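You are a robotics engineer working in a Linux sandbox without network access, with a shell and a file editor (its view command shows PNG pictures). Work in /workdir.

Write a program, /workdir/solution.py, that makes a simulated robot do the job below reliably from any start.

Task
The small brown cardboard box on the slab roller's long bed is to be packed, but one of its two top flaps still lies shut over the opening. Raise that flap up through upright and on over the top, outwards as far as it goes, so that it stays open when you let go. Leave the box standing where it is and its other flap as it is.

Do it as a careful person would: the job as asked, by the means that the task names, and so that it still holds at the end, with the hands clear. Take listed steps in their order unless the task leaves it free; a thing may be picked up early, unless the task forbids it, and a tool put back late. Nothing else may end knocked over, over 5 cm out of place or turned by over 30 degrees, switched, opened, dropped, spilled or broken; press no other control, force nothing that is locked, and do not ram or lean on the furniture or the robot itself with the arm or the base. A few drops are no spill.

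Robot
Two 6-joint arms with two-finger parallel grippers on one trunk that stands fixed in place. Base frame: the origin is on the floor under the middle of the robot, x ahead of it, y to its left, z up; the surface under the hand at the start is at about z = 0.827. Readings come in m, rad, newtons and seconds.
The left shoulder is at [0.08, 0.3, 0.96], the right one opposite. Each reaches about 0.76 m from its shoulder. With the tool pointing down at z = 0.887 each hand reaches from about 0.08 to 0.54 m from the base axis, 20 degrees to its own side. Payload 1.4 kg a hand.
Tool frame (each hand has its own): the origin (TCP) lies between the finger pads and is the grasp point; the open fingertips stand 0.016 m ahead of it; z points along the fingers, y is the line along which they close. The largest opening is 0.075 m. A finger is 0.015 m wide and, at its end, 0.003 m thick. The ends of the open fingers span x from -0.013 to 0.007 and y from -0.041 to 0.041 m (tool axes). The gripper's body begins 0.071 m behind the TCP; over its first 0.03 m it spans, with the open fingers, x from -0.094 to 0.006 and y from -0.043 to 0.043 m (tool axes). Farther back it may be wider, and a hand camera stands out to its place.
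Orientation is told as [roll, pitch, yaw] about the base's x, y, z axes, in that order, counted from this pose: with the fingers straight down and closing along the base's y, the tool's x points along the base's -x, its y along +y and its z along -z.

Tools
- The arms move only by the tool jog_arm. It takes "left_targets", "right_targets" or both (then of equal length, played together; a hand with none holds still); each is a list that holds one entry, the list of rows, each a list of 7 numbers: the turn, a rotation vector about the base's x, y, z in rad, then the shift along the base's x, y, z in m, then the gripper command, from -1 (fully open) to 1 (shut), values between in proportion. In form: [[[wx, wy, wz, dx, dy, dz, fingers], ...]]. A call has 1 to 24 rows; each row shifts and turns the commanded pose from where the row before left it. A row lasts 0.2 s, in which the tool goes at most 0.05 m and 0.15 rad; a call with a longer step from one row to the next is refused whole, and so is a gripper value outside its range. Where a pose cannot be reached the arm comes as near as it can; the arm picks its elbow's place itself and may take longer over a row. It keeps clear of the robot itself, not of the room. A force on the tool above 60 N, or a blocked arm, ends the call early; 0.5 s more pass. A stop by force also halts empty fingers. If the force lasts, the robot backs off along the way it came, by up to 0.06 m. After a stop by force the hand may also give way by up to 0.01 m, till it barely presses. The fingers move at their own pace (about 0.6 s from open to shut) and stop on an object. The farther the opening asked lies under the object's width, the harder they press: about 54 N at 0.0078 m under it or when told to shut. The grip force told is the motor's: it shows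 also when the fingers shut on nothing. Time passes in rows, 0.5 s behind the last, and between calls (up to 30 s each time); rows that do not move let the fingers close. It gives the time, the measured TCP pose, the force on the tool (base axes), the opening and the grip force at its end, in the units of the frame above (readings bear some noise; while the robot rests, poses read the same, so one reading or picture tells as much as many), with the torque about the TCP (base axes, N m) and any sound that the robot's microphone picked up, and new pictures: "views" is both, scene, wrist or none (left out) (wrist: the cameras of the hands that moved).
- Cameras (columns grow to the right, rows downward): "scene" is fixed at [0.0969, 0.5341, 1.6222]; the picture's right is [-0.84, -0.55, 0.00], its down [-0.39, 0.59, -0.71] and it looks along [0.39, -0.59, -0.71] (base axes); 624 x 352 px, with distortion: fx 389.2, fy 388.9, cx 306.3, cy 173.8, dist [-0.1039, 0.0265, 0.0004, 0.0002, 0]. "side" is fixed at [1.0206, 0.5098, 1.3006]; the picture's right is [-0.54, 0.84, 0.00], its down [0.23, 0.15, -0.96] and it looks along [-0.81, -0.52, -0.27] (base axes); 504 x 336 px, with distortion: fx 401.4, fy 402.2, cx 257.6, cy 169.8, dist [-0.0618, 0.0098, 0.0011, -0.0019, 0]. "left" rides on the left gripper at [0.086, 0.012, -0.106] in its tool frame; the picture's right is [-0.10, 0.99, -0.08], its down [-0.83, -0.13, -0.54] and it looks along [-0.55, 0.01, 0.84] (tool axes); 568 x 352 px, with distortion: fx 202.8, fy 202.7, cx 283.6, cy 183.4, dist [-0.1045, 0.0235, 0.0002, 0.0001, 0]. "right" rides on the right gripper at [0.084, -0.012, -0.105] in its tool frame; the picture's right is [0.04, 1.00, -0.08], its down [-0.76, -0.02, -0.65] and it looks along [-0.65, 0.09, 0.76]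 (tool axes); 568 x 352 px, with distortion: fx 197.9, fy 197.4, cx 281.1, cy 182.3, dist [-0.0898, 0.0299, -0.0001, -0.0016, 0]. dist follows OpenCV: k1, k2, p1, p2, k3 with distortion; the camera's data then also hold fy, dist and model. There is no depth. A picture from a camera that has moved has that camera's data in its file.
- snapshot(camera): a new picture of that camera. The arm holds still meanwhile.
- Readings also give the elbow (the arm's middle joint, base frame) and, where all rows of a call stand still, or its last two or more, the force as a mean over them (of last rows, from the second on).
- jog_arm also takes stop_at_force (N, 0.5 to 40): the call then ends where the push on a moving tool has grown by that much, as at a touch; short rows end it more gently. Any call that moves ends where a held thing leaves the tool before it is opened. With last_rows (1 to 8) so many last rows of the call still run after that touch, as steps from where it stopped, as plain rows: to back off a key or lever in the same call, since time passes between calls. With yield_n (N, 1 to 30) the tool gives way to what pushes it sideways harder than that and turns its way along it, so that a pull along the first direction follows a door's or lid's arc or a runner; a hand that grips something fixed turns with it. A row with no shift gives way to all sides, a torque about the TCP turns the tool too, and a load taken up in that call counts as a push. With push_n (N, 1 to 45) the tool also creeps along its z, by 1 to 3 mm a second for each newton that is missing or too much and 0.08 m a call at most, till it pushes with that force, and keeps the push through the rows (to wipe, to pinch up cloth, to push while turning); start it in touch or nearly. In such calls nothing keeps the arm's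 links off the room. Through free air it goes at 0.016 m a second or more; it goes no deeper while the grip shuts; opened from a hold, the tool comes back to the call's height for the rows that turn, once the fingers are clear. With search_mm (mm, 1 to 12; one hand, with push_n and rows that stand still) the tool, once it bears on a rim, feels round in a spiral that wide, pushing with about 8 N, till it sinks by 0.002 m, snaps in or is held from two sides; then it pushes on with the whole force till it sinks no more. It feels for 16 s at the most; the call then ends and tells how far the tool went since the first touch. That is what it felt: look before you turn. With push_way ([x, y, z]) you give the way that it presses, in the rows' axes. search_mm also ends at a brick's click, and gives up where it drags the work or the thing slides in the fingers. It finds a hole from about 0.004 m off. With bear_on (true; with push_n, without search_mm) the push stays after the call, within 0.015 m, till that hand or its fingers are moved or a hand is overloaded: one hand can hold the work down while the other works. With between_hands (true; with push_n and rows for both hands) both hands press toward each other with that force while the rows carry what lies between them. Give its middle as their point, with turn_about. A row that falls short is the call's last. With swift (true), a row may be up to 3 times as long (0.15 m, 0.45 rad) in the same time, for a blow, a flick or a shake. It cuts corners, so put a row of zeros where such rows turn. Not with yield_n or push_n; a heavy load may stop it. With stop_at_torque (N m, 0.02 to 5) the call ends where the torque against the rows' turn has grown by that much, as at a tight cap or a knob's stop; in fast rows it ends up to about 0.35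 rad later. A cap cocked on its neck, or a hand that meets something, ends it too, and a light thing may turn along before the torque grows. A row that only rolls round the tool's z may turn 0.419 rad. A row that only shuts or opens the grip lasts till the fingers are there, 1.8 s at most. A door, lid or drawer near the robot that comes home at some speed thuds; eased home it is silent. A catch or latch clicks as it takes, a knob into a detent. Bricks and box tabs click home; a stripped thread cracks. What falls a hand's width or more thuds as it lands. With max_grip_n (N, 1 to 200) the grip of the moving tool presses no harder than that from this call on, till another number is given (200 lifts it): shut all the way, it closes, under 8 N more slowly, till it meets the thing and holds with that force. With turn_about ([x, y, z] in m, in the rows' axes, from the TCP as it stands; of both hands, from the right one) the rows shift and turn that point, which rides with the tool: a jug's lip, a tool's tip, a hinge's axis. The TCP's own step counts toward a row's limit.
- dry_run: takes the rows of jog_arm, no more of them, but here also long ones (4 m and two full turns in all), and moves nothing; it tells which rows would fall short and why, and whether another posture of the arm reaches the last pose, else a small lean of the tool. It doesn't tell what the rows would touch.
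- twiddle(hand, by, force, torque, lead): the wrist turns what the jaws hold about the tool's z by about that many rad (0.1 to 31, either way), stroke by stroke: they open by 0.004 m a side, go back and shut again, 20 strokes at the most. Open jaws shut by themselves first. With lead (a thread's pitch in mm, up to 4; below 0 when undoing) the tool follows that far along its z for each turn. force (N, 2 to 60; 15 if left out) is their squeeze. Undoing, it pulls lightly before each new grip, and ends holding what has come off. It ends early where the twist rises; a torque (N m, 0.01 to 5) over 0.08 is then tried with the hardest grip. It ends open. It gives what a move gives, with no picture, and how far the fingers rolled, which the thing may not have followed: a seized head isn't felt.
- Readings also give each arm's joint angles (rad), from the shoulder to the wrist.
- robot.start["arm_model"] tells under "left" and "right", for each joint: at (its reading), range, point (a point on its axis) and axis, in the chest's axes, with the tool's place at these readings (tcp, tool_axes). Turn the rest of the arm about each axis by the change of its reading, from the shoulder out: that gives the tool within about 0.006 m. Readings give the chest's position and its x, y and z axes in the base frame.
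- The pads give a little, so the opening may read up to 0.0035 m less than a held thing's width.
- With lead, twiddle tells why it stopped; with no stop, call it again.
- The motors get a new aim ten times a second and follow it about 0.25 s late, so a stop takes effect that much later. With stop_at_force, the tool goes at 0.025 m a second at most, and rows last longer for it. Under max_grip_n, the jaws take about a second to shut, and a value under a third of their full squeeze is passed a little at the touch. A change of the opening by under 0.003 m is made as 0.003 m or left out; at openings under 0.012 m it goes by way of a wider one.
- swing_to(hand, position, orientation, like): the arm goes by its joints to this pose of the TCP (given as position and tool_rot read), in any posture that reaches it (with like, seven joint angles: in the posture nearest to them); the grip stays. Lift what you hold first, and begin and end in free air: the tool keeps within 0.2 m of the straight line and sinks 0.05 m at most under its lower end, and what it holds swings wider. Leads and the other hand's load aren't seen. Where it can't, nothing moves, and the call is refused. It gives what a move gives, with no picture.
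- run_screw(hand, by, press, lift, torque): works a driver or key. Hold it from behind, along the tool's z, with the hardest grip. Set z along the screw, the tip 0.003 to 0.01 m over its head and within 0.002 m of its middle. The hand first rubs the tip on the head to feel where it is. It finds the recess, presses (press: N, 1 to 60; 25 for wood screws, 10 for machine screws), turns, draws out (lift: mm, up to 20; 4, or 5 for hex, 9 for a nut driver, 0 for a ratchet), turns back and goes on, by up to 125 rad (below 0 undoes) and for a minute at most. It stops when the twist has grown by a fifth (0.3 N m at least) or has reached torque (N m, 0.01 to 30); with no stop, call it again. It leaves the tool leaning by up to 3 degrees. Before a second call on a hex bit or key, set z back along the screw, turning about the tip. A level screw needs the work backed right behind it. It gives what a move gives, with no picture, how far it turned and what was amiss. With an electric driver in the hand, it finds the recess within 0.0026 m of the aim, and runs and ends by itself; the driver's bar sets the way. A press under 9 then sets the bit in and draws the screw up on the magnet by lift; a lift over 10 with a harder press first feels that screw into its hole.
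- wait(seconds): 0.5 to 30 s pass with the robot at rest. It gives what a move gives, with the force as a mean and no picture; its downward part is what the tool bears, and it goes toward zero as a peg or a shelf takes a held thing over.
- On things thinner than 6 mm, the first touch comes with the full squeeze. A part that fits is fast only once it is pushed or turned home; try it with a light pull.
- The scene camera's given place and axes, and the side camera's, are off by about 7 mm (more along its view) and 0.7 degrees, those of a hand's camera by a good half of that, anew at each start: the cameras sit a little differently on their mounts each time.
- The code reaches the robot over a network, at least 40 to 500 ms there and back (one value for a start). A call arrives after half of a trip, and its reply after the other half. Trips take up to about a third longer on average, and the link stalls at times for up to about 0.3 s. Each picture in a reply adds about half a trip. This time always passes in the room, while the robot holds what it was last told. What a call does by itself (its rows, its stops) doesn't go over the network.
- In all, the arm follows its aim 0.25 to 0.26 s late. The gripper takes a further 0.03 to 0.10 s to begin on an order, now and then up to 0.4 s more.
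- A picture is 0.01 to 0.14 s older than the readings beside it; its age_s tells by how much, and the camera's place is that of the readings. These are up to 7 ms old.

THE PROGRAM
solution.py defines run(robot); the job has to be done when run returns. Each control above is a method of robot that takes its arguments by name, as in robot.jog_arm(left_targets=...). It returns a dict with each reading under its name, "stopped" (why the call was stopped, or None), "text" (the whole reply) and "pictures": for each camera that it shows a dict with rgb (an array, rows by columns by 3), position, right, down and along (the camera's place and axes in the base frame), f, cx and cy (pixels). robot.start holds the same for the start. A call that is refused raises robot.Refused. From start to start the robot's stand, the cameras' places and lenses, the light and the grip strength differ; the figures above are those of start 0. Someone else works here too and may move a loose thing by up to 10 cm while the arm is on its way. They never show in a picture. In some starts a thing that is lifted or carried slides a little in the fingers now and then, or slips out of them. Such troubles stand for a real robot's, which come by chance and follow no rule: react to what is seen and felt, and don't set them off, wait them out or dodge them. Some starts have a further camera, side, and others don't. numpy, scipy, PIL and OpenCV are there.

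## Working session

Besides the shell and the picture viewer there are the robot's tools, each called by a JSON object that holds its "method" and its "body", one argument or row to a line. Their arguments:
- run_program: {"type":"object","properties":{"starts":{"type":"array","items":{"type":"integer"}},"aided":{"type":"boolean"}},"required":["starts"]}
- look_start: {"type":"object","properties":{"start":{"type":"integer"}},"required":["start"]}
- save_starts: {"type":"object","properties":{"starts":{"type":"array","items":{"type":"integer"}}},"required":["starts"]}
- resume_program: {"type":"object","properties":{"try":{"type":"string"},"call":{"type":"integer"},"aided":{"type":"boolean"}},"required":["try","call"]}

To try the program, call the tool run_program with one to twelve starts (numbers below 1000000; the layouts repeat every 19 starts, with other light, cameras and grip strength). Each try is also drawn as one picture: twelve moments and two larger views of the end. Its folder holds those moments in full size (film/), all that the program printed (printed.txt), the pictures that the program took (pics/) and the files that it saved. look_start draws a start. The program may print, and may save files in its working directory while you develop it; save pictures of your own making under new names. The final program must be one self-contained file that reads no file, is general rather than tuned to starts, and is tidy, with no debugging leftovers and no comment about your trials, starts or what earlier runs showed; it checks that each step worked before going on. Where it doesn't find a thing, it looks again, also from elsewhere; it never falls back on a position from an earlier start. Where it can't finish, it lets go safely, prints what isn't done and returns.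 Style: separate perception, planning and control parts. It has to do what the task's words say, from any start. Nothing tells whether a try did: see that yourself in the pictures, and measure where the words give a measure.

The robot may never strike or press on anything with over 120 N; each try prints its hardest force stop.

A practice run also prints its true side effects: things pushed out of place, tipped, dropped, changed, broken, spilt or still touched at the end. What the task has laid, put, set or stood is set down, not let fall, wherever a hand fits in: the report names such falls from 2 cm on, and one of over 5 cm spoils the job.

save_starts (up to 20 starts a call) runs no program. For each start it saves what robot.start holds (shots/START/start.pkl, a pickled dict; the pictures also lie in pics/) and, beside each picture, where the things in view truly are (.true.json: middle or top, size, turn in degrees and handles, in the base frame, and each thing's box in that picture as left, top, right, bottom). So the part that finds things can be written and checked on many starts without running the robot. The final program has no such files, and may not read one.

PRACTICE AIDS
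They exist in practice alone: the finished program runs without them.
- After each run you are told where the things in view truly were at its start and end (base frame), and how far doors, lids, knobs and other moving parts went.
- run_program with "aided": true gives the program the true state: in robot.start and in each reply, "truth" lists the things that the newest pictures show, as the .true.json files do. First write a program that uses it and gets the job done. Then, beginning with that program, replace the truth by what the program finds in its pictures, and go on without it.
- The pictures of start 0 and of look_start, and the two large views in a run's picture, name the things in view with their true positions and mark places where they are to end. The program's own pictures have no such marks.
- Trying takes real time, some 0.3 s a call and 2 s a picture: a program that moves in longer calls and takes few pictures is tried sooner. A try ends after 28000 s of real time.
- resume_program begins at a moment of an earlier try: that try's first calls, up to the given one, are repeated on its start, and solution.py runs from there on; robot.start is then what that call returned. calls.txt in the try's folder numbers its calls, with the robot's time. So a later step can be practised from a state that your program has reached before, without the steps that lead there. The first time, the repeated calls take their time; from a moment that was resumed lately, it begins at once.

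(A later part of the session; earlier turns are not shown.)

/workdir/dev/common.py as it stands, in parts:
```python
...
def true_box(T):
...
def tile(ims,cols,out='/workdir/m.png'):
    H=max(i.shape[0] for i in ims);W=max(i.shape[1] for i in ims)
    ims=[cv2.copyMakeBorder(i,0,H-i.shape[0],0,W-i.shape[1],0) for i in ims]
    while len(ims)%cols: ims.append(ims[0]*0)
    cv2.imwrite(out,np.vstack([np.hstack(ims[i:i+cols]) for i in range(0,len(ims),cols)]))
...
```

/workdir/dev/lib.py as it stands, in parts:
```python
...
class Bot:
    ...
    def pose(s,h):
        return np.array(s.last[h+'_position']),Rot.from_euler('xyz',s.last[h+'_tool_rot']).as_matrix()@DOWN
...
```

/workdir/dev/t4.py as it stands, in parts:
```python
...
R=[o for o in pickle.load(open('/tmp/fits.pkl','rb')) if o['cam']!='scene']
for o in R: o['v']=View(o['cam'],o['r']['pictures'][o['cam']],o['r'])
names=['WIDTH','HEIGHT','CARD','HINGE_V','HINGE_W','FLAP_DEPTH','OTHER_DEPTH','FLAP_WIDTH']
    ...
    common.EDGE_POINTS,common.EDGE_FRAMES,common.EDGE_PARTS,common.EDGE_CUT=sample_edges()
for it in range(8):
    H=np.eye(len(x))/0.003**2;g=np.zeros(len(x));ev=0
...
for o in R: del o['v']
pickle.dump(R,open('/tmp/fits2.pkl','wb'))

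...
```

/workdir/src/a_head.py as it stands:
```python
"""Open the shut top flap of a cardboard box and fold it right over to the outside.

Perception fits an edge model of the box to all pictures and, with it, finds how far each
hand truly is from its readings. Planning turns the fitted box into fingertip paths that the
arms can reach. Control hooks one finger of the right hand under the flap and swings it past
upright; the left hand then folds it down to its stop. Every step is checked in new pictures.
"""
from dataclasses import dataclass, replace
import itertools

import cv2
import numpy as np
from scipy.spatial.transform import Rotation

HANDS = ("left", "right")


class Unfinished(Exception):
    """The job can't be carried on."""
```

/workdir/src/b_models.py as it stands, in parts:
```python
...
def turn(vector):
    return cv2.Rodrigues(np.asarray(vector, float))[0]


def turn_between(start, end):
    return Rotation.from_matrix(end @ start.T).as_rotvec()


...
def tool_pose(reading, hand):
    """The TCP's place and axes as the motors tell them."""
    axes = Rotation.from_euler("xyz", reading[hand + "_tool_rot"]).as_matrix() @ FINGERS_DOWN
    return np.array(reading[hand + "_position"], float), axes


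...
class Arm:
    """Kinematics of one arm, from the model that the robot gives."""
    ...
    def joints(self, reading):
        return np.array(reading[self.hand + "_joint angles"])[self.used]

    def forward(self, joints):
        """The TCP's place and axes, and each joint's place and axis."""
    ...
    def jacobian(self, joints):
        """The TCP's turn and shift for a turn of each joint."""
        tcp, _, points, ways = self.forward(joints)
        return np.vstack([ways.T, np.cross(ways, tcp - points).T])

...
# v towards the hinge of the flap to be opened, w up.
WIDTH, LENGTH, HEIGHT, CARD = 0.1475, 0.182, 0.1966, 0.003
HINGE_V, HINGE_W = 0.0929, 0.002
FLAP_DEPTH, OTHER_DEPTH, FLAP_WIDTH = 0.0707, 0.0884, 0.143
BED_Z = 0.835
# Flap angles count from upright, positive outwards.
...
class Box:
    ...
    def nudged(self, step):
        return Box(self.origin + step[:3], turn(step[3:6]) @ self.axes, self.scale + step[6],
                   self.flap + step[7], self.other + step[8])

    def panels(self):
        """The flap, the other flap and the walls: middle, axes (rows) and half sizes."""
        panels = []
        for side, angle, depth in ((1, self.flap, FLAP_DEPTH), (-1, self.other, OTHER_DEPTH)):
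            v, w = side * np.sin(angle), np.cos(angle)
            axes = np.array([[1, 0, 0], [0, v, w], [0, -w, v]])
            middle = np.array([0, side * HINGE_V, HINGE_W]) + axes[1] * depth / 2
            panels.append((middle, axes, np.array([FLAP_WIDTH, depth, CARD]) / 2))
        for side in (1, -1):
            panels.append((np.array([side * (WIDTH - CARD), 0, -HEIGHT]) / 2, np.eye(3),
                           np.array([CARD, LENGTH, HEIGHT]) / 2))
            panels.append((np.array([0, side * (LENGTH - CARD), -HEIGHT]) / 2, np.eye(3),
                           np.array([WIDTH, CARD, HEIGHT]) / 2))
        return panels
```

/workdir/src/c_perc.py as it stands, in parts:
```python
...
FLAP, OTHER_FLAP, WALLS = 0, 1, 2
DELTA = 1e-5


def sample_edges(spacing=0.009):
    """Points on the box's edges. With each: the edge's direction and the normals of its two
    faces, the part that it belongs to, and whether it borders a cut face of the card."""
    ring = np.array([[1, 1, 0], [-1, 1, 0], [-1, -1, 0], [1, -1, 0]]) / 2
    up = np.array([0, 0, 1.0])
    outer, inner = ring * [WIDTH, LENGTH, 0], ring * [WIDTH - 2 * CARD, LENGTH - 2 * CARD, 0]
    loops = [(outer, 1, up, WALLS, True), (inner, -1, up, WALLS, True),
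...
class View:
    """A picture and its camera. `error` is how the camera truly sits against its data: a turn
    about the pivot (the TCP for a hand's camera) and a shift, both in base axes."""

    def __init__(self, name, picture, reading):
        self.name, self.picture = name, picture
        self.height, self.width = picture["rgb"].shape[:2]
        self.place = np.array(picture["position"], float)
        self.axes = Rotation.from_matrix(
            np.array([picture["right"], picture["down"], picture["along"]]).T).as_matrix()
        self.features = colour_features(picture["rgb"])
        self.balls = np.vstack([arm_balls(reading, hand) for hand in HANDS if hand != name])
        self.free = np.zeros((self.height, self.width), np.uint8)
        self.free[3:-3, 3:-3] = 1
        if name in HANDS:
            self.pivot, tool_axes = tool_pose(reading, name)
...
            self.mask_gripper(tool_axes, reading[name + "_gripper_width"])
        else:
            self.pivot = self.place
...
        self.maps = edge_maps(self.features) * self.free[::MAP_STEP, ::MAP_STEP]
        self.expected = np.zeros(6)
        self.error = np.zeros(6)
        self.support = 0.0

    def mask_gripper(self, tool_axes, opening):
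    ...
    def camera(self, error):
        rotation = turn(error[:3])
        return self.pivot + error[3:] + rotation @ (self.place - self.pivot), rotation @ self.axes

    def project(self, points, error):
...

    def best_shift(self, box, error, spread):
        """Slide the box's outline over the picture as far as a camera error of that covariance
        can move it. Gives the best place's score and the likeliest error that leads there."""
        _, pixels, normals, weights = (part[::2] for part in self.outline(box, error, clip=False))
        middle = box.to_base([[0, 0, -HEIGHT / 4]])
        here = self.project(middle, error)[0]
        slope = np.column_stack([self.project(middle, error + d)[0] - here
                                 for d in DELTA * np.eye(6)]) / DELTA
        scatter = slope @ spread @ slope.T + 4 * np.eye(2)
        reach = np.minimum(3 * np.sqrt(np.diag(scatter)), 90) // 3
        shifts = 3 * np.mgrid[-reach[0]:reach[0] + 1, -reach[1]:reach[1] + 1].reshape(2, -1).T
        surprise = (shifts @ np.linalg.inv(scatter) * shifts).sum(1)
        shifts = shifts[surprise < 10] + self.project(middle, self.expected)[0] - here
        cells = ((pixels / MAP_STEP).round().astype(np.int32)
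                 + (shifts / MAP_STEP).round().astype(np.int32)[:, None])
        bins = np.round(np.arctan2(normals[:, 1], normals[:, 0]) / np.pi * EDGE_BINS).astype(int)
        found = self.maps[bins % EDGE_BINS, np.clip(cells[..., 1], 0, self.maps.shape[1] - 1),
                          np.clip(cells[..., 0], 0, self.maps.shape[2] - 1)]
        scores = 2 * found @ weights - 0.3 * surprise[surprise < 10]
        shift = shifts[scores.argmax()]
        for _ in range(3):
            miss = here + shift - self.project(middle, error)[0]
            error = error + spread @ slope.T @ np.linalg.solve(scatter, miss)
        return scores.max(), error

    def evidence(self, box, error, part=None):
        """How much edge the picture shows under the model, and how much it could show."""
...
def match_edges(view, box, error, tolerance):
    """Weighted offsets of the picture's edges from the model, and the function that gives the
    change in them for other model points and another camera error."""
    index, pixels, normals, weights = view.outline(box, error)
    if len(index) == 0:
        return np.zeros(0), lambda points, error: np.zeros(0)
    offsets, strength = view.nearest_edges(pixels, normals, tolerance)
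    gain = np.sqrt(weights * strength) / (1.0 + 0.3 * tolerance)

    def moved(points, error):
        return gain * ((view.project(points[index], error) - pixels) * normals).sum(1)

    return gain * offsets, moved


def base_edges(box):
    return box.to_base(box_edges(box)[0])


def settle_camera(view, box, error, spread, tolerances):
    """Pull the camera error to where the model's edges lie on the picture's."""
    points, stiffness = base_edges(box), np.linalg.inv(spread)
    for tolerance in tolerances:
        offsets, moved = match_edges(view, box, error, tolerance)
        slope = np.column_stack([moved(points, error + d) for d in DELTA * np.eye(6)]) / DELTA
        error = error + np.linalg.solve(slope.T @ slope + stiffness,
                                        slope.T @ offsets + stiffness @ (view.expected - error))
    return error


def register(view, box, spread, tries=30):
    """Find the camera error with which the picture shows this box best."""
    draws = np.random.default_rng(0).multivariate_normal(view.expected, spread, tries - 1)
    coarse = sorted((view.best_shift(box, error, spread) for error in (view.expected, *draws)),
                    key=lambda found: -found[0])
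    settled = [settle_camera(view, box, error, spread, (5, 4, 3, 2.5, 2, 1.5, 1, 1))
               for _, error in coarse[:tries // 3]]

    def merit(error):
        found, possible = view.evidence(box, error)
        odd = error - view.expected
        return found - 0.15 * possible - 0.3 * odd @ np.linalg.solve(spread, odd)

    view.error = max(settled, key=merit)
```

View /workdir/m.png

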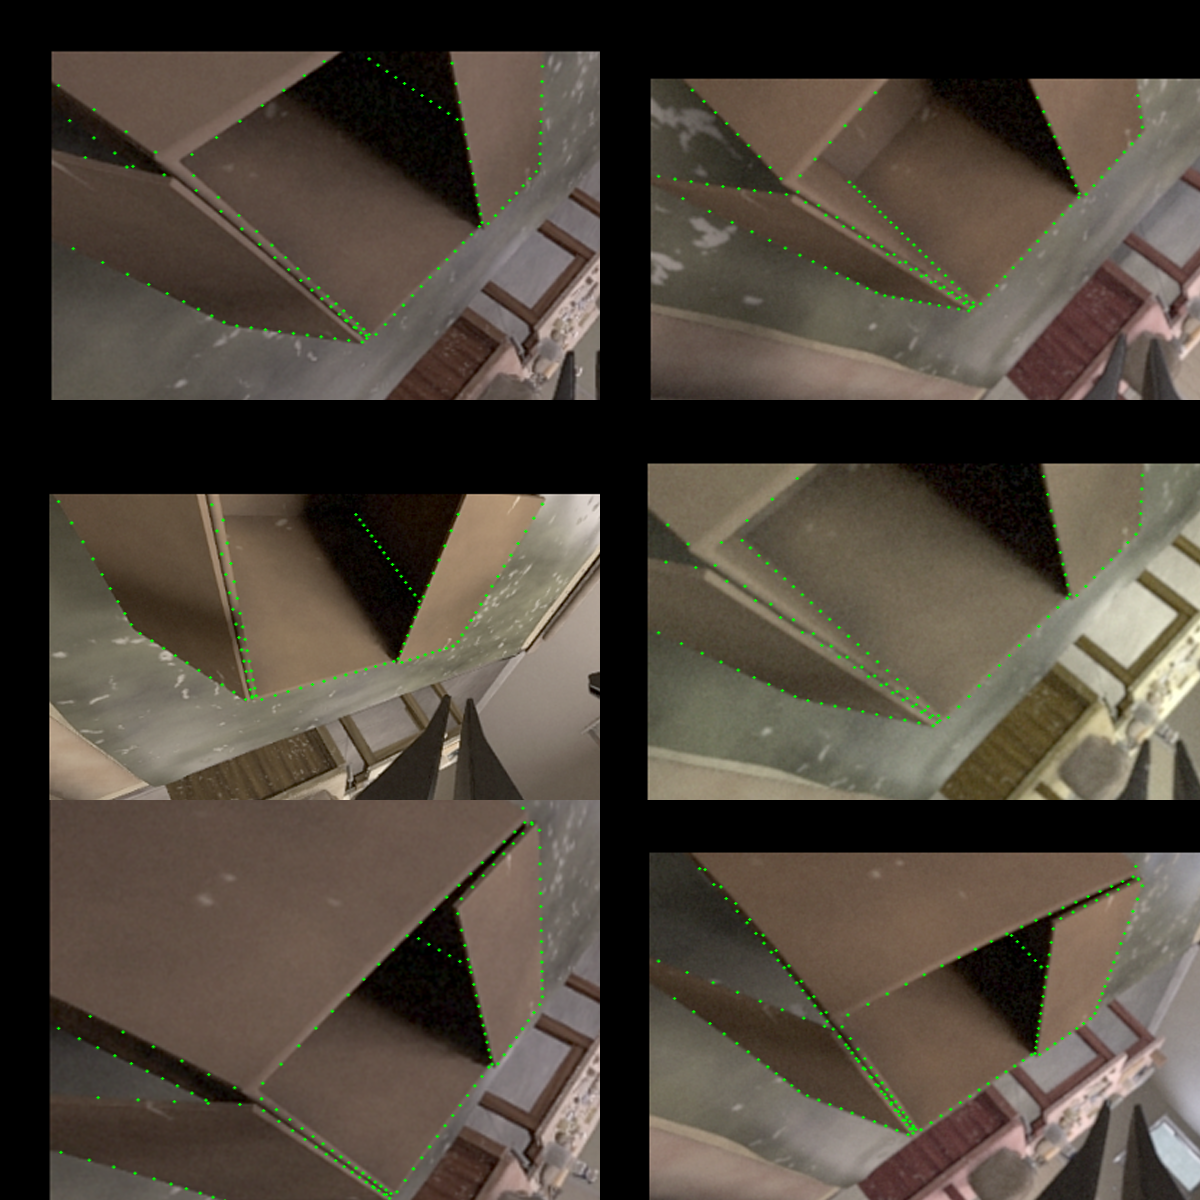

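```bash
cd /workdir; python - <<'E'
s=open('src/b_models.py').read()
s=s.replace("0.1475, 0.182, 0.1966, 0.003","0.147, 0.182, 0.198, 0.0025").replace("0.0929, 0.002","0.093, 0.002").replace("0.0707, 0.0884, 0.143","0.0703, 0.089, 0.1395")
open('src/b_models.py','w').write(s)
E
sed -e 's/range(8)/range(2)/; s/x=x+1.5/x=x+0/' dev/t4.py > dev/t4b.py
cat > dev/t5.py <<'E'
from common import *
from scipy.optimize import minimize
from scipy.linalg import block_diag
R=pickle.load(open('/tmp/fits2.pkl','rb'))
def skew(a): return np.cross(np.eye(3),a)
D=[]
for run in sorted({o['run'] for o in R}):
    for h in HANDS:
        O=[o for o in R if o['run']==run and o['cam']==h];arm=Arm(O[0]['start'],h)
        J=[arm.jacobian(arm.joints(o['r'])) for o in O];e=np.concatenate([o['err'] for o in O])
        M=[]
        for o in O:
            p,A=tool_pose(o['r'],h);c=o['r']['pictures'][h]['position']
            M.append(np.block([[A,np.zeros((3,3))],[skew(c-p)@A,A]]))
        los=np.concatenate([np.r_[0,0,0,o['box'].origin-o['r']['pictures'][h]['position']] for o in O])
        D.append((J,M,e,block_diag(*[np.linalg.inv(o['info']) for o in O]),arm.jacobian(arm.home)[3:],los))
def model(x,J,M,N,Jh,los):
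    s=np.exp(x[:13]);S=np.diag(s[:6]**2);S=S-S@Jh.T@np.linalg.solve(Jh@S@Jh.T+np.eye(3)*s[6]**2,Jh@S)
    Js=np.vstack(J);Ms=np.vstack(M)
    K=Js@S@Js.T+Ms@np.diag(np.repeat(s[7:9],3)**2)@Ms.T+block_diag(*[j@np.diag(np.repeat(s[9:11],3)**2)@j.T+np.diag([0,0,0,1,1,1])*s[12]**2 for j in J])+N*s[11]**2
    return Js@np.r_[0,x[13:16]/100,0,0]+los*x[16]/100,K,S
def nll(x):
    t=0
    for J,M,e,N,Jh,los in D:
        m,K,_=model(x,J,M,N,Jh,los);t+=0.5*(e-m)@np.linalg.solve(K,e-m)+0.5*np.linalg.slogdet(K)[1]
    return t
x=np.r_[np.log([.02,.03,.03,.04,.03,.05,.006,.006,.003,.002,.004,1,.001]),0,0,0,0]
r=minimize(nll,x,method='L-BFGS-B');x=r.x;print(r.fun,np.exp(x[:13]),x[13:]/100)
res=[]
for J,M,e,N,Jh,los in D:
    m,K,S=model(x,J,M,N,Jh,los);res.append(e[-6:]-m[-6:]-K[-6:,:-6]@np.linalg.solve(K[:-6,:-6],(e-m)[:-6]))
res=np.array(res);print('predict last',np.degrees(res[:,:3].std(0)),res[:,3:].std(0)*1e3,np.abs(res[:,3:]).max(0)*1e3)
print(np.degrees(np.sqrt(np.diag(S))))
E=np.array([o['err'] for o in R if o['cam']=='side']);print('side',np.degrees(E[:,:3].std(0)),E[:,3:].std(0),E[:,3:].mean(0))
E
export OMP_NUM_THREADS=1 OPENBLAS_NUM_THREADS=1; python dev/t4b.py; python dev/t5.py
```

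```text
[0.147  0.198  0.0025 0.093  0.002  0.0703 0.089  0.1395] 9721.892252766813
[0.147  0.198  0.0025 0.093  0.002  0.0703 0.089  0.1395] 9760.624169899973
-2708.3007284504483 [0.0135 1.1659 0.0353 3.0413 0.04   0.059  0.0038 0.0084 0.0043 0.0031 0.0002 1.4735 0.0014] [-0.0084  0.0174 -0.003  -0.0118]
predict last [0.5162 0.5707 0.4443] [3.5322 3.3275 4.4867] [13.0141  8.7911 17.03  ]
[0.6743 1.6993 2.0241 2.309  1.5968 3.2448]
side [0.2412 0.3592 0.3272] [0.0058 0.0046 0.0058] [ 0.0041  0.0016 -0.0039]
```

```bash
cd /workdir; python - <<'E'
s=open('src/c_perc.py').read()
s=s.replace('''            self.spread = np.diag(np.repeat([np.radians(4.0), 0.012], 3) ** 2)
''','').replace('''            self.spread = np.diag(np.repeat([np.radians(0.6), 0.006], 3) ** 2)
''','').replace('''        self.expected = np.zeros(6)
        self.error = np.zeros(6)
        self.support = 0.0
''','').replace("self.name, self.picture = name, picture","self.name, self.picture, self.reading = name, picture, reading")
s=s.replace('''A picture and its camera. `error` is how''','''A picture and its camera. An `error` is how''')
s=s.replace("def best_shift(self, box, error, spread):","def best_shift(self, box, error, expected, spread):").replace("self.project(middle, self.expected)","self.project(middle, expected)")
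s=s[:s.index('def settle_camera')]+'''def merit(view, box, error, part=None):
    """Edge found under the model, less what clutter would give by chance."""
    found, possible = view.evidence(box, error, part)
    return found - CHANCE * possible


def register(view, box, expected, spread, tries=24):
    """The camera error, near the expected one, with which the picture shows this box best."""
    points, stiffness = base_edges(box), np.linalg.inv(spread)

    def settle(error):
        for tolerance in (5, 4, 3, 2.5, 2, 1.5, 1):
            offsets, moved = match_edges(view, box, error, tolerance)
            slope = np.column_stack([moved(points, error + d) for d in DELTA * np.eye(6)]) / DELTA
            error = error + np.linalg.solve(slope.T @ slope + stiffness,
                                            slope.T @ offsets + stiffness @ (expected - error))
        return error

    draws = np.random.default_rng(0).multivariate_normal(expected, spread, tries - 1)
    coarse = sorted((view.best_shift(box, error, expected, spread) for error in (expected, *draws)),
                    key=lambda found: -found[0])
    starts = [expected] + [error for _, error in coarse[:tries // 4]]
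    return max(map(settle, starts), key=lambda error: (
        merit(view, box, error) - 0.5 * (error - expected) @ stiffness @ (error - expected)))


def cross_matrix(vector):
    return np.cross(np.eye(3), vector)


def variances(*sigmas):
    return np.diag(np.hstack(sigmas) ** 2.0)


@dataclass
class Belief:
    """The box, the cameras' mounting errors and the joints' offsets, with their covariance
    (the box's nine numbers first), and how well the last pictures bore them out."""
    box: Box
    calibration: np.ndarray
    covariance: np.ndarray
    merit: float = 0.0
    support: float = 0.0
    witnesses: tuple = ()


class Tracker:
    """Finds and follows the box, and learns the robot's own errors from the same pictures."""

    def __init__(self, arms, cameras):
        self.arms = arms
        blocks = {name: variances([0.008] * 3, [0.004 if name in HANDS else 0.007] * 3)
                  for name in cameras}
        for hand, arm in arms.items():
            # The joints' offsets turn the tool by degrees, yet shift it little at its home pose.
            shift = arm.jacobian(arm.home)[3:] / 0.006
            free = variances([0.015, 0.06, 0.04, 0.06, 0.04, 0.06])
            blocks[hand, "joints"] = np.linalg.inv(np.linalg.inv(free) + shift.T @ shift)
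        self.slots = {key: slice(6 * i, 6 * i + 6) for i, key in enumerate(blocks)}
        growth = 0.07 * np.array([0, 0, HEIGHT, 0, 0, 0, 1, 0, 0])
        unknown = variances([0, 0, 0.012, 0.04, 0.04, 0, 0, 0.05, 0.1]) + np.outer(growth, growth)
        self.belief = Belief(Box(np.array([0, 0, BED_Z + HEIGHT]), np.eye(3)),
                             np.zeros(6 * len(blocks)), block_diag(unknown, *blocks.values()))

    @property
    def box(self):
        return self.belief.box

    def joint_offsets(self, hand):
        return self.belief.calibration[self.slots[hand, "joints"]]

    def look(self, views, flap=None, touched=False):
        """Take in new pictures; `flap` is where the flap should be by now.
        Tells whether they showed the box."""
        before = self.belief
        shift, tilt = (0.004, 0.02) if touched else (0.0005, 0.002)
        drift = variances([shift, shift, shift / 2], [tilt] * 3, 0, 0.2, 0.02)
        box = before.box if flap is None else replace(before.box, flap=flap)
        prior = Belief(box, before.calibration, before.covariance.copy())
        prior.covariance[:9, :9] += drift
        found = [self.fit(prior, views)] if before.witnesses else []
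        if not found or found[0].support < 0.85 * before.support:
            for guess in self.search(prior, views):
                found.append(self.fit(guess, views))
                found[-1].merit -= MOVE_PENALTY
        best = max(found, key=lambda belief: belief.merit)
        if len(best.witnesses) < 2 or best.support < LEAST_SUPPORT:
            return False
        self.belief = best
        return True

    def camera_model(self, view):
        """How the calibration maps to this view's error, and the covariance of the rest."""
        mapping = np.zeros((6, len(self.belief.calibration)))
        lever = cross_matrix(view.place - view.pivot)
        mapping[:, self.slots[view.name]] = np.block([[view.axes, np.zeros((3, 3))],
                                                      [lever @ view.axes, view.axes]])
        play = variances([0.0005] * 3, [0.0005] * 3)
        if view.name in HANDS:
            arm = self.arms[view.name]
            jacobian = arm.jacobian(arm.joints(view.reading))
            mapping[:, self.slots[view.name, "joints"]] = jacobian
            play = variances([0.002] * 3, [0.0015] * 3) + 0.003 ** 2 * jacobian @ jacobian.T
        return mapping, play

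    def expectation(self, belief, view):
        """The view's expected error and its covariance, with the doubt about the box in it."""
        mapping, play = self.camera_model(view)
        by_box = np.zeros((6, 9))
        by_box[3:, :3] = by_box[:3, 3:6] = -np.eye(3)
        by_box[3:, 3:6] = cross_matrix(view.pivot - belief.box.origin)
        by_box[3:, 6] = (belief.box.origin - view.place) / belief.box.scale
        both = np.hstack([by_box, mapping])
        return mapping @ belief.calibration, both @ belief.covariance @ both.T + play

    def search(self, prior, views, count=4):
        """Beliefs for the places on the bed where the pictures look most like the box."""
        covariance = prior.covariance.copy()
        covariance[:6, :6] += variances([0.016, 0.016, 0.003, 0.02, 0.02, 0.09])
        heading = np.arctan2(prior.box.axes[1, 0], prior.box.axes[0, 0])
        scored = []
        for x, y, yaw in itertools.product(SEARCH_X, SEARCH_Y, SEARCH_YAW):
            box = replace(prior.box, origin=np.array([x, y, prior.box.origin[2]]),
                          axes=turn([0, 0, yaw - heading]) @ prior.box.axes)
            guess = Belief(box, prior.calibration, covariance)
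            for view in views:
                expected, spread = self.expectation(guess, view)
                guess.merit += view.best_shift(box, expected, expected, spread)[0]
            scored.append(guess)
        covariance[:2, :2] += variances([0.02, 0.02])
        return sorted(scored, key=lambda guess: -guess.merit)[:count]

    def fit(self, prior, views):
        """Lock each view on to the box by itself, then adjust everything together."""
        belief = prior
        for widening in (1.5, 6.0):
            errors = {}
            for view in views:
                expected, spread = self.expectation(belief, view)
                errors[view] = register(view, belief.box, expected, widening * spread)
            box = max((replace(belief.box, flap=angle) for angle in FLAP_ANGLES),
                      key=lambda box: sum(merit(view, box, errors[view]) for view in views))
            agreed = {view: error for view, error in errors.items() if shows(view, box, error)}
            belief, adjusted = self.adjust(replace(prior, box=replace(prior.box, flap=box.flap)),
                                           box, agreed)
        for view in views:
            errors[view] = adjusted.get(view, self.expectation(belief, view)[0])
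        found, possible = np.sum([view.evidence(belief.box, errors[view]) for view in views], 0)
        belief.merit += found - CHANCE * possible
        belief.support = found / max(possible, 1.0)
        belief.witnesses = tuple(v.name for v in views if shows(v, belief.box, errors[v]))
        return belief

    def adjust(self, prior, box, errors):
        """Least squares over the box, the calibration and each view's error."""
        size = len(prior.covariance)
        slots = {view: size + 6 * i + np.arange(6) for i, view in enumerate(errors)}
        state = np.hstack([prior.box.step_to(box), prior.calibration, *errors.values()])
        mean = np.zeros(len(state))
        mean[9:size] = prior.calibration
        stiffness = np.zeros((len(state), len(state)))
        stiffness[:size, :size] = np.linalg.inv(prior.covariance)
        for view, slot in slots.items():
            mapping, play = self.camera_model(view)
            mean[slot] = mapping @ prior.calibration
            link = np.zeros((6, len(state)))
            link[:, 9:size], link[:, slot] = -mapping, np.eye(6)
            stiffness += link.T @ np.linalg.solve(play, link)

        for tolerance in (2.5, 2, 1.5, 1.5):
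            matches = {view: match_edges(view, prior.box.nudged(state), state[slot], tolerance)
                       for view, slot in slots.items()}
            for _ in range(2):
                points = base_edges(prior.box.nudged(state))
                varied = [base_edges(prior.box.nudged(state[:9] + d)) for d in DELTA * np.eye(9)]
                normal, pull = stiffness.copy(), stiffness @ (mean - state)
                for view, (offsets, moved) in matches.items():
                    error, columns = state[slots[view]], np.r_[:9, slots[view]]
                    here = moved(points, error)
                    slope = np.array([moved(p, error) for p in varied]
                                     + [moved(points, error + d) for d in DELTA * np.eye(6)])
                    slope = (slope - here) / DELTA
                    normal[np.ix_(columns, columns)] += slope @ slope.T
                    pull[columns] += slope @ (offsets - here)
                state = state + np.linalg.solve(normal, pull)
        belief = Belief(prior.box.nudged(state), state[9:size], np.linalg.inv(normal)[:size, :size],
                        merit=-0.5 * (state - mean) @ stiffness @ (state - mean))
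        return belief, {view: state[slot] for view, slot in slots.items()}


'''
s=s.replace('''def register(''','''def shows(view, box, error):
    found, possible = view.evidence(box, error)
    return possible > 25 and found > LEAST_SUPPORT * possible


def register(''')
s=s.replace("DELTA = 1e-5\n","""DELTA = 1e-5
CHANCE = 0.2            # edge strength that clutter gives a wrong model
LEAST_SUPPORT = 0.3     # edge strength from which a picture counts as showing the box
MOVE_PENALTY = 10.0     # a new place has to explain the pictures this much better than the old
SEARCH_X = np.arange(0.42, 0.73, 0.05)
SEARCH_Y = np.arange(-0.25, 0.26, 0.05)
SEARCH_YAW = np.radians([-14, 0, 14, 166, 180, 194])
FLAP_ANGLES = np.radians(np.arange(-91.0, 170.0, 1.5))
""")
s=s.replace("gain = np.sqrt(weights * strength) / (1.0 + 0.3 * tolerance)","gain = np.sqrt(weights * strength) / (1.4 + 0.3 * tolerance)")
open('src/c_perc.py','w').write(s)
s=open('src/b_models.py').read()
s=s.replace('''    def panels(''','''    def step_to(self, box):
        return np.r_[box.origin - self.origin, turn_between(self.axes, box.axes),
                     box.scale - self.scale, box.flap - self.flap, box.other - self.other]

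    def panels(''')
s=s.replace("BED_Z = 0.835","BED_Z = 0.833")
open('src/b_models.py','w').write(s)
s=open('src/a_head.py').read()
s=s.replace("from scipy.spatial","from scipy.linalg import block_diag\nfrom scipy.spatial")
open('src/a_head.py','w').write(s)
E
cat > dev/t6.py <<'E'
from common import *
from multiprocessing import Pool
cv2.setNumThreads(1)
def one(f):
    L=pickle.load(open(f,'rb'));st=L[0][1];box=None;txt=f.split('/')[1]
    tr=Tracker({h:Arm(st,h) for h in HANDS},list(st['pictures']))
    for tag,r in L[1:]:
        if not r['pictures']:continue
        box=true_box(r['truth']) or box;t=time.time()
        ok=tr.look([View(c,p,r) for c,p in r['pictures'].items() if c not in sys.argv[1:]]);d=box.step_to(tr.box);b=tr.belief
        if tag in('survey','look3') or not ok or time.time()-t>5: txt+='\n  %s %s %.0fs mm %s deg %s s %.3f flaps %s sup %.2f m %.0f %s'%(tag,ok,time.time()-t,(d[:3]*1e3).round(0),np.degrees(d[3:6]).round(1),d[6],np.degrees(d[7:]).round(1),b.support,b.merit,len(b.witnesses))
    return txt
if __name__=='__main__':
    print('\n'.join(Pool(2).map(one,sorted(glob.glob('runs/006*/log.pkl')))))
E
export OMP_NUM_THREADS=1 OPENBLAS_NUM_THREADS=1; time python dev/t6.py side
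```

```text
006_start0
  survey True 16s mm [ 0. -1.  7.] deg [ 0.6 -0.7 -0.3] s -0.007 flaps [0.6 0.8] sup 0.53 m 137 3
  look3 True 2s mm [-6. -0.  1.] deg [ 0.6  0.1 -0.4] s -0.004 flaps [-0.1  0.1] sup 0.49 m 75 2
006_start1
  survey True 17s mm [ 1. -6.  8.] deg [ 0.2 -0.5  0.5] s -0.020 flaps [0.3 0.3] sup 0.54 m 148 3
  look3 True 2s mm [-3. -3.  7.] deg [ 0.1 -0.   0.3] s -0.017 flaps [-0.5 -0.4] sup 0.58 m 107 2
006_start10
  survey True 17s mm [ 1. -3.  2.] deg [-0.5 -0.1 -0.2] s -0.016 flaps [ 0.2 -0.7] sup 0.61 m 212 3
  look3 True 2s mm [-4. -4.  1.] deg [-0.1  0.5 -0.4] s -0.020 flaps [0.2 0.4] sup 0.63 m 103 2
006_start11
  survey True 16s mm [ 3. -1. -0.] deg [ 0.9  0.5 -0.3] s -0.018 flaps [0.6 1.3] sup 0.55 m 173 3
  look3 True 2s mm [ 5. -6. -0.] deg [ 0.3  0.8 -0.1] s -0.019 flaps [-0.1 -0.3] sup 0.61 m 104 2
006_start13
  survey True 16s mm [ 6. -4.  2.] deg [ 0.5  0.6 -0.3] s -0.006 flaps [ 0.6 -0.4] sup 0.54 m 132 3
  look3 True 2s mm [ 4. -5.  1.] deg [-0.2  0.4 -0.3] s -0.011 flaps [0.7 0.4] sup 0.59 m 98 2
006_start15
  survey True 16s mm [12.  4. -0.] deg [-0.3 -0.4  0.4] s 0.014 flaps [ 0.6 -0.1] sup 0.52 m 124 3
  look3 True 2s mm [ 4. -0. -2.] deg [ 0.1  0.2 -0.2] s 0.004 flaps [0.3 0.1] sup 0.58 m 116 2
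006_start26
  survey True 16s mm [ 9.  4. -2.] deg [ 0.2 -0.1 -0.4] s 0.002 flaps [0.2 0.4] sup 0.49 m 118 3
  look3 True 2s mm [ 6.  1. -2.] deg [-0.   0.2 -0.6] s 0.001 flaps [ 0.5 -0.2] sup 0.48 m 70 2
006_start3
  survey True 15s mm [ 7. -7. -2.] deg [ 0.4 -0.5 -0.1] s -0.000 flaps [0.4 0.8] sup 0.49 m 96 3
  look3 True 2s mm [ 4. -3. -1.] deg [0.3 0.1 0.3] s -0.007 flaps [ 0.8 -0.2] sup 0.52 m 73 2
006_start4
  survey True 14s mm [-1.  7.  0.] deg [1.1 1.3 1.6] s -0.033 flaps [-0.  -0.4] sup 0.53 m 103 2
  look3 True 2s mm [13.  1.  8.] deg [-1.  -0.9  1.5] s -0.012 flaps [ 0.1 -0.5] sup 0.49 m 70 2
006_start6
  survey True 14s mm [9. 2. 3.] deg [ 0.4 -0.2 -0.2] s 0.011 flaps [0.4 0.4] sup 0.56 m 106 3
  look3 True 2s mm [ 3.  5. -1.] deg [0.3 0.3 0.4] s -0.001 flaps [-0.3 -0.6] sup 0.61 m 91 2
real	2m19.374s
user	3m53.931s
sys	0m0.870s
```

```bash
cd /workdir; cat > dev/t5.py <<'E'
from common import *
from scipy.optimize import minimize
R=pickle.load(open('/tmp/fits2.pkl','rb'))
def build(mode):
  D=[]
  for run in sorted({o['run'] for o in R}):
    for h in HANDS:
        O=[o for o in R if o['run']==run and o['cam']==h];arm=Arm(O[0]['start'],h);Q=np.array([arm.joints(o['r']) for o in O])
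        J=[arm.jacobian(q) for q in Q];e=np.concatenate([o['err'] for o in O]);w=np.tile(np.repeat([0.3,1],3),len(O))
        if 'mid' in mode:
            d=np.linalg.lstsq(np.vstack(J)*w[:,None],e*w,rcond=None)[0];J=[arm.jacobian(q+d/2) for q in Q]
        M=[];X=[];G=[]
        for o,q,j in zip(O,Q,J):
            p,A=tool_pose(o['r'],h);c=o['r']['pictures'][h]['position']
            M.append(np.block([[A,np.zeros((3,3))],[cross_matrix(c-p)@A,A]]))
            t,A,P,W=arm.forward(q);com=t+A@[-0.044,0,-0.15];g=np.array([np.cross(com-P[i],[0,0,-1])@W[i] for i in range(6)])
            G.append(j*g)
            X.append(j*(q-arm.home) if 'gain' in mode else j*g if 'grav' in mode else np.eye(6)[:,3:] if 'base' in mode else np.zeros((6,1)))
        los=np.concatenate([np.r_[0,0,0,o['box'].origin-o['r']['pictures'][h]['position']] for o in O])
        D.append((J,np.vstack(M),e,block_diag(*[np.linalg.inv(o['info']) for o in O]),arm.jacobian(arm.home)[3:],los,np.vstack(X),np.vstack(G)*('sag' in mode)))
  return D
def model(x,J,Ms,e,N,Jh,los,X,G):
    s=np.exp(x[:8]);S=np.diag(np.array([0.015,0.06,0.04,0.06,0.04,0.06])**2);S=S-S@Jh.T@np.linalg.solve(Jh@S@Jh.T+np.eye(3)*s[0]**2,Jh@S)
    Js=np.vstack(J)
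    K=Js@S@Js.T+Ms@np.diag(np.repeat(s[1:3],3)**2)@Ms.T+block_diag(*[j@np.diag(np.repeat(s[3:5],3)**2)@j.T+np.diag([0,0,0,1,1,1])*s[6]**2 for j in J])+N*s[5]**2+X@X.T*s[7]**2
    return G@np.r_[0,x[8:11],x[10],0]/100+los*x[11]/100,K
for mode in ('','mid','mid sag','mid sag gain','mid sag grav','mid sag base'):
    D=build(mode)
    def nll(x):
        t=0
        for d in D:
            m,K=model(x,*d);e=d[2];t+=0.5*(e-m)@np.linalg.solve(K,e-m)+0.5*np.linalg.slogdet(K)[1]
        return t
    r=minimize(nll,np.r_[np.log([.006,.006,.003,.002,.004,1,.001,.01]),0,0,0,0],method='L-BFGS-B');x=r.x;print(mode,round(r.fun,1),np.exp(x[:8]),x[8:]/100)
E
export OMP_NUM_THREADS=1 OPENBLAS_NUM_THREADS=1; python dev/t5.py
```

```text
 -2698.3 [0.0046 0.0088 0.0044 0.0029 0.     1.4784 0.0014 0.01  ] [ 0.      0.      0.     -0.0107]
mid -2696.7 [0.0047 0.0089 0.0044 0.0029 0.0006 1.4634 0.0015 0.01  ] [ 0.      0.      0.     -0.0108]
mid sag -2704.8 [0.0044 0.009  0.0044 0.0025 0.001  1.4304 0.0016 0.01  ] [ 0.0137  0.0171  0.0831 -0.0112]
mid sag gain -2719.0 [0.003  0.0091 0.0043 0.     0.0017 1.363  0.0013 0.0135] [ 0.002   0.0286  0.074  -0.0112]
mid sag grav -2704.9 [0.0043 0.009  0.0044 0.0024 0.001  1.4334 0.0016 0.0141] [ 0.0134  0.0171  0.0844 -0.0112]
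mid sag base -2714.1 [0.006  0.0093 0.0031 0.0023 0.0018 1.3522 0.0012 0.005 ] [ 0.0166  0.0044  0.0608 -0.0091]
```

```bash
cd /workdir && ls . src dev runs && cat src/a_head.py src/b_models.py
```

```text
.:
dev
m.png
m_scene.png
m_side.png
pics
runs
shots
solution.py
src
start0

dev:
common.py
crop.py
e1.py
e2.py
e3.py
geo.py
geo2.py
kin.py
lib.py
mont.py
prof.py
summ.py
sv.py
t1.py
t2.py
t3.py
t4.py
t4b.py
t5.py
t6.py
tile.py

runs:
002_start2
003_start2
004_start2
006_start0
006_start1
006_start10
006_start11
006_start13
006_start15
006_start26
006_start3
006_start4
006_start6

src:
a_head.py
b_models.py
c_perc.py
"""Open the shut top flap of a cardboard box and fold it right over to the outside.

Perception fits an edge model of the box to all pictures and, with it, finds how far each
hand truly is from its readings. Planning turns the fitted box into fingertip paths that the
arms can reach. Control hooks one finger of the right hand under the flap and swings it past
upright; the left hand then folds it down to its stop. Every step is checked in new pictures.
"""
from dataclasses import dataclass, replace
import itertools

import cv2
import numpy as np
from scipy.linalg import block_diag
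from scipy.spatial.transform import Rotation

HANDS = ("left", "right")


class Unfinished(Exception):
    """The job can't be carried on."""


# ---------------------------------------------------------------------------------------------
# Models of the robot and the box
# ---------------------------------------------------------------------------------------------

FINGERS_DOWN = np.diag([-1.0, 1.0, -1.0])
FULL_OPENING = 0.075
# A finger from its tip backwards: z, least x and thickness, in tool axes.
FINGER_PROFILE = np.array([[0.016, -0.010, 0.003], [-0.004, -0.020, 0.006],
                           [-0.024, -0.033, 0.014], [-0.044, -0.050, 0.022],
                           [-0.060, -0.075, 0.024], [-0.064, -0.094, 0.024]])
FINGER_FLAT_X = 0.007


def turn(vector):
    return cv2.Rodrigues(np.asarray(vector, float))[0]


def turn_between(start, end):
    return Rotation.from_matrix(end @ start.T).as_rotvec()


def unit(vectors):
    return vectors / np.maximum(np.linalg.norm(vectors, axis=-1, keepdims=True), 1e-12)


def tool_pose(reading, hand):
    """The TCP's place and axes as the motors tell them."""
    axes = Rotation.from_euler("xyz", reading[hand + "_tool_rot"]).as_matrix() @ FINGERS_DOWN
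    return np.array(reading[hand + "_position"], float), axes


def finger_section(z, opening, side):
    """The four corners of a finger's cross-section, in tool axes."""
    back, thick = (np.interp(-z, -FINGER_PROFILE[:, 0], FINGER_PROFILE[:, i]) for i in (1, 2))
    inner, outer = side * opening / 2, side * (opening / 2 + thick)
    return np.array([[back, inner, z], [FINGER_FLAT_X, inner, z],
                     [FINGER_FLAT_X, outer, z], [back, outer, z]])


class Arm:
    """Kinematics of one arm, from the model that the robot gives."""

    def __init__(self, start, hand):
        model, chest = start["arm_model"][hand], np.array(start["chest position"])
        self.hand = hand
        self.used = np.linalg.norm(model["axis"], axis=1) > 0.5
        self.home = np.array(model["at"])[self.used]
        self.limits = np.array(model["range"])[self.used]
        self.points = np.array(model["point"])[self.used] + chest
        self.ways = unit(np.array(model["axis"])[self.used])
        self.tcp = np.array(model["tcp"]) + chest
        self.tool_axes = Rotation.from_matrix(np.array(model["tool_axes"]).T).as_matrix()

    def joints(self, reading):
        return np.array(reading[self.hand + "_joint angles"])[self.used]

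    def forward(self, joints):
        """The TCP's place and axes, and each joint's place and axis."""
        rotation, shift, points, ways = np.eye(3), np.zeros(3), [], []
        for point, way, angle in zip(self.points, self.ways, joints - self.home):
            points.append(rotation @ point + shift)
            ways.append(rotation @ way)
            rotation = rotation @ turn(way * angle)
            shift = points[-1] - rotation @ point
        return (rotation @ self.tcp + shift, rotation @ self.tool_axes,
                np.array(points), np.array(ways))

    def jacobian(self, joints):
        """The TCP's turn and shift for a turn of each joint."""
        tcp, _, points, ways = self.forward(joints)
        return np.vstack([ways.T, np.cross(ways, tcp - points).T])

    def inverse(self, place, axes, joints, margin=0.05):
        """Joint angles near the given ones that reach the pose, or None."""
        weights = np.repeat([0.2, 1.0], 3)
        for _ in range(40):
            tcp, tool_axes = self.forward(joints)[:2]
            miss = weights * np.r_[turn_between(tool_axes, axes), place - tcp]
            if np.linalg.norm(miss) < 3e-4:
                return joints
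            slope = weights[:, None] * self.jacobian(joints)
            step = slope.T @ np.linalg.solve(slope @ slope.T + 1e-4 * np.eye(6), miss)
            joints = np.clip(joints + step * min(1, 0.3 / np.abs(step).max()),
                             self.limits[:, 0] + margin, self.limits[:, 1] - margin)
        return None


# The box at scale 1. Its frame lies in the middle of the rim: u runs along the hinges,
# v towards the hinge of the flap to be opened, w up.
WIDTH, LENGTH, HEIGHT, CARD = 0.147, 0.182, 0.198, 0.0025
HINGE_V, HINGE_W = 0.093, 0.002
FLAP_DEPTH, OTHER_DEPTH, FLAP_WIDTH = 0.0703, 0.089, 0.1395
BED_Z = 0.833
# Flap angles count from upright, positive outwards.
SHUT, OPEN, HANGING = np.radians([-88.0, 165.0, 150.0])


@dataclass(frozen=True)
class Box:
    origin: np.ndarray
    axes: np.ndarray
    scale: float = 1.0
    flap: float = SHUT
    other: float = HANGING

    def to_base(self, points):
        return self.origin + self.scale * np.asarray(points) @ self.axes.T

    def from_base(self, points):
        return (points - self.origin) @ self.axes / self.scale

    def nudged(self, step):
        return Box(self.origin + step[:3], turn(step[3:6]) @ self.axes, self.scale + step[6],
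                   self.flap + step[7], self.other + step[8])

    def step_to(self, box):
        return np.r_[box.origin - self.origin, turn_between(self.axes, box.axes),
                     box.scale - self.scale, box.flap - self.flap, box.other - self.other]

    def panels(self):
        """The flap, the other flap and the walls: middle, axes (rows) and half sizes."""
        panels = []
        for side, angle, depth in ((1, self.flap, FLAP_DEPTH), (-1, self.other, OTHER_DEPTH)):
            v, w = side * np.sin(angle), np.cos(angle)
            axes = np.array([[1, 0, 0], [0, v, w], [0, -w, v]])
            middle = np.array([0, side * HINGE_V, HINGE_W]) + axes[1] * depth / 2
            panels.append((middle, axes, np.array([FLAP_WIDTH, depth, CARD]) / 2))
        for side in (1, -1):
            panels.append((np.array([side * (WIDTH - CARD), 0, -HEIGHT]) / 2, np.eye(3),
                           np.array([CARD, LENGTH, HEIGHT]) / 2))
            panels.append((np.array([0, side * (LENGTH - CARD), -HEIGHT]) / 2, np.eye(3),
                           np.array([WIDTH, CARD, HEIGHT]) / 2))
        return panels
```

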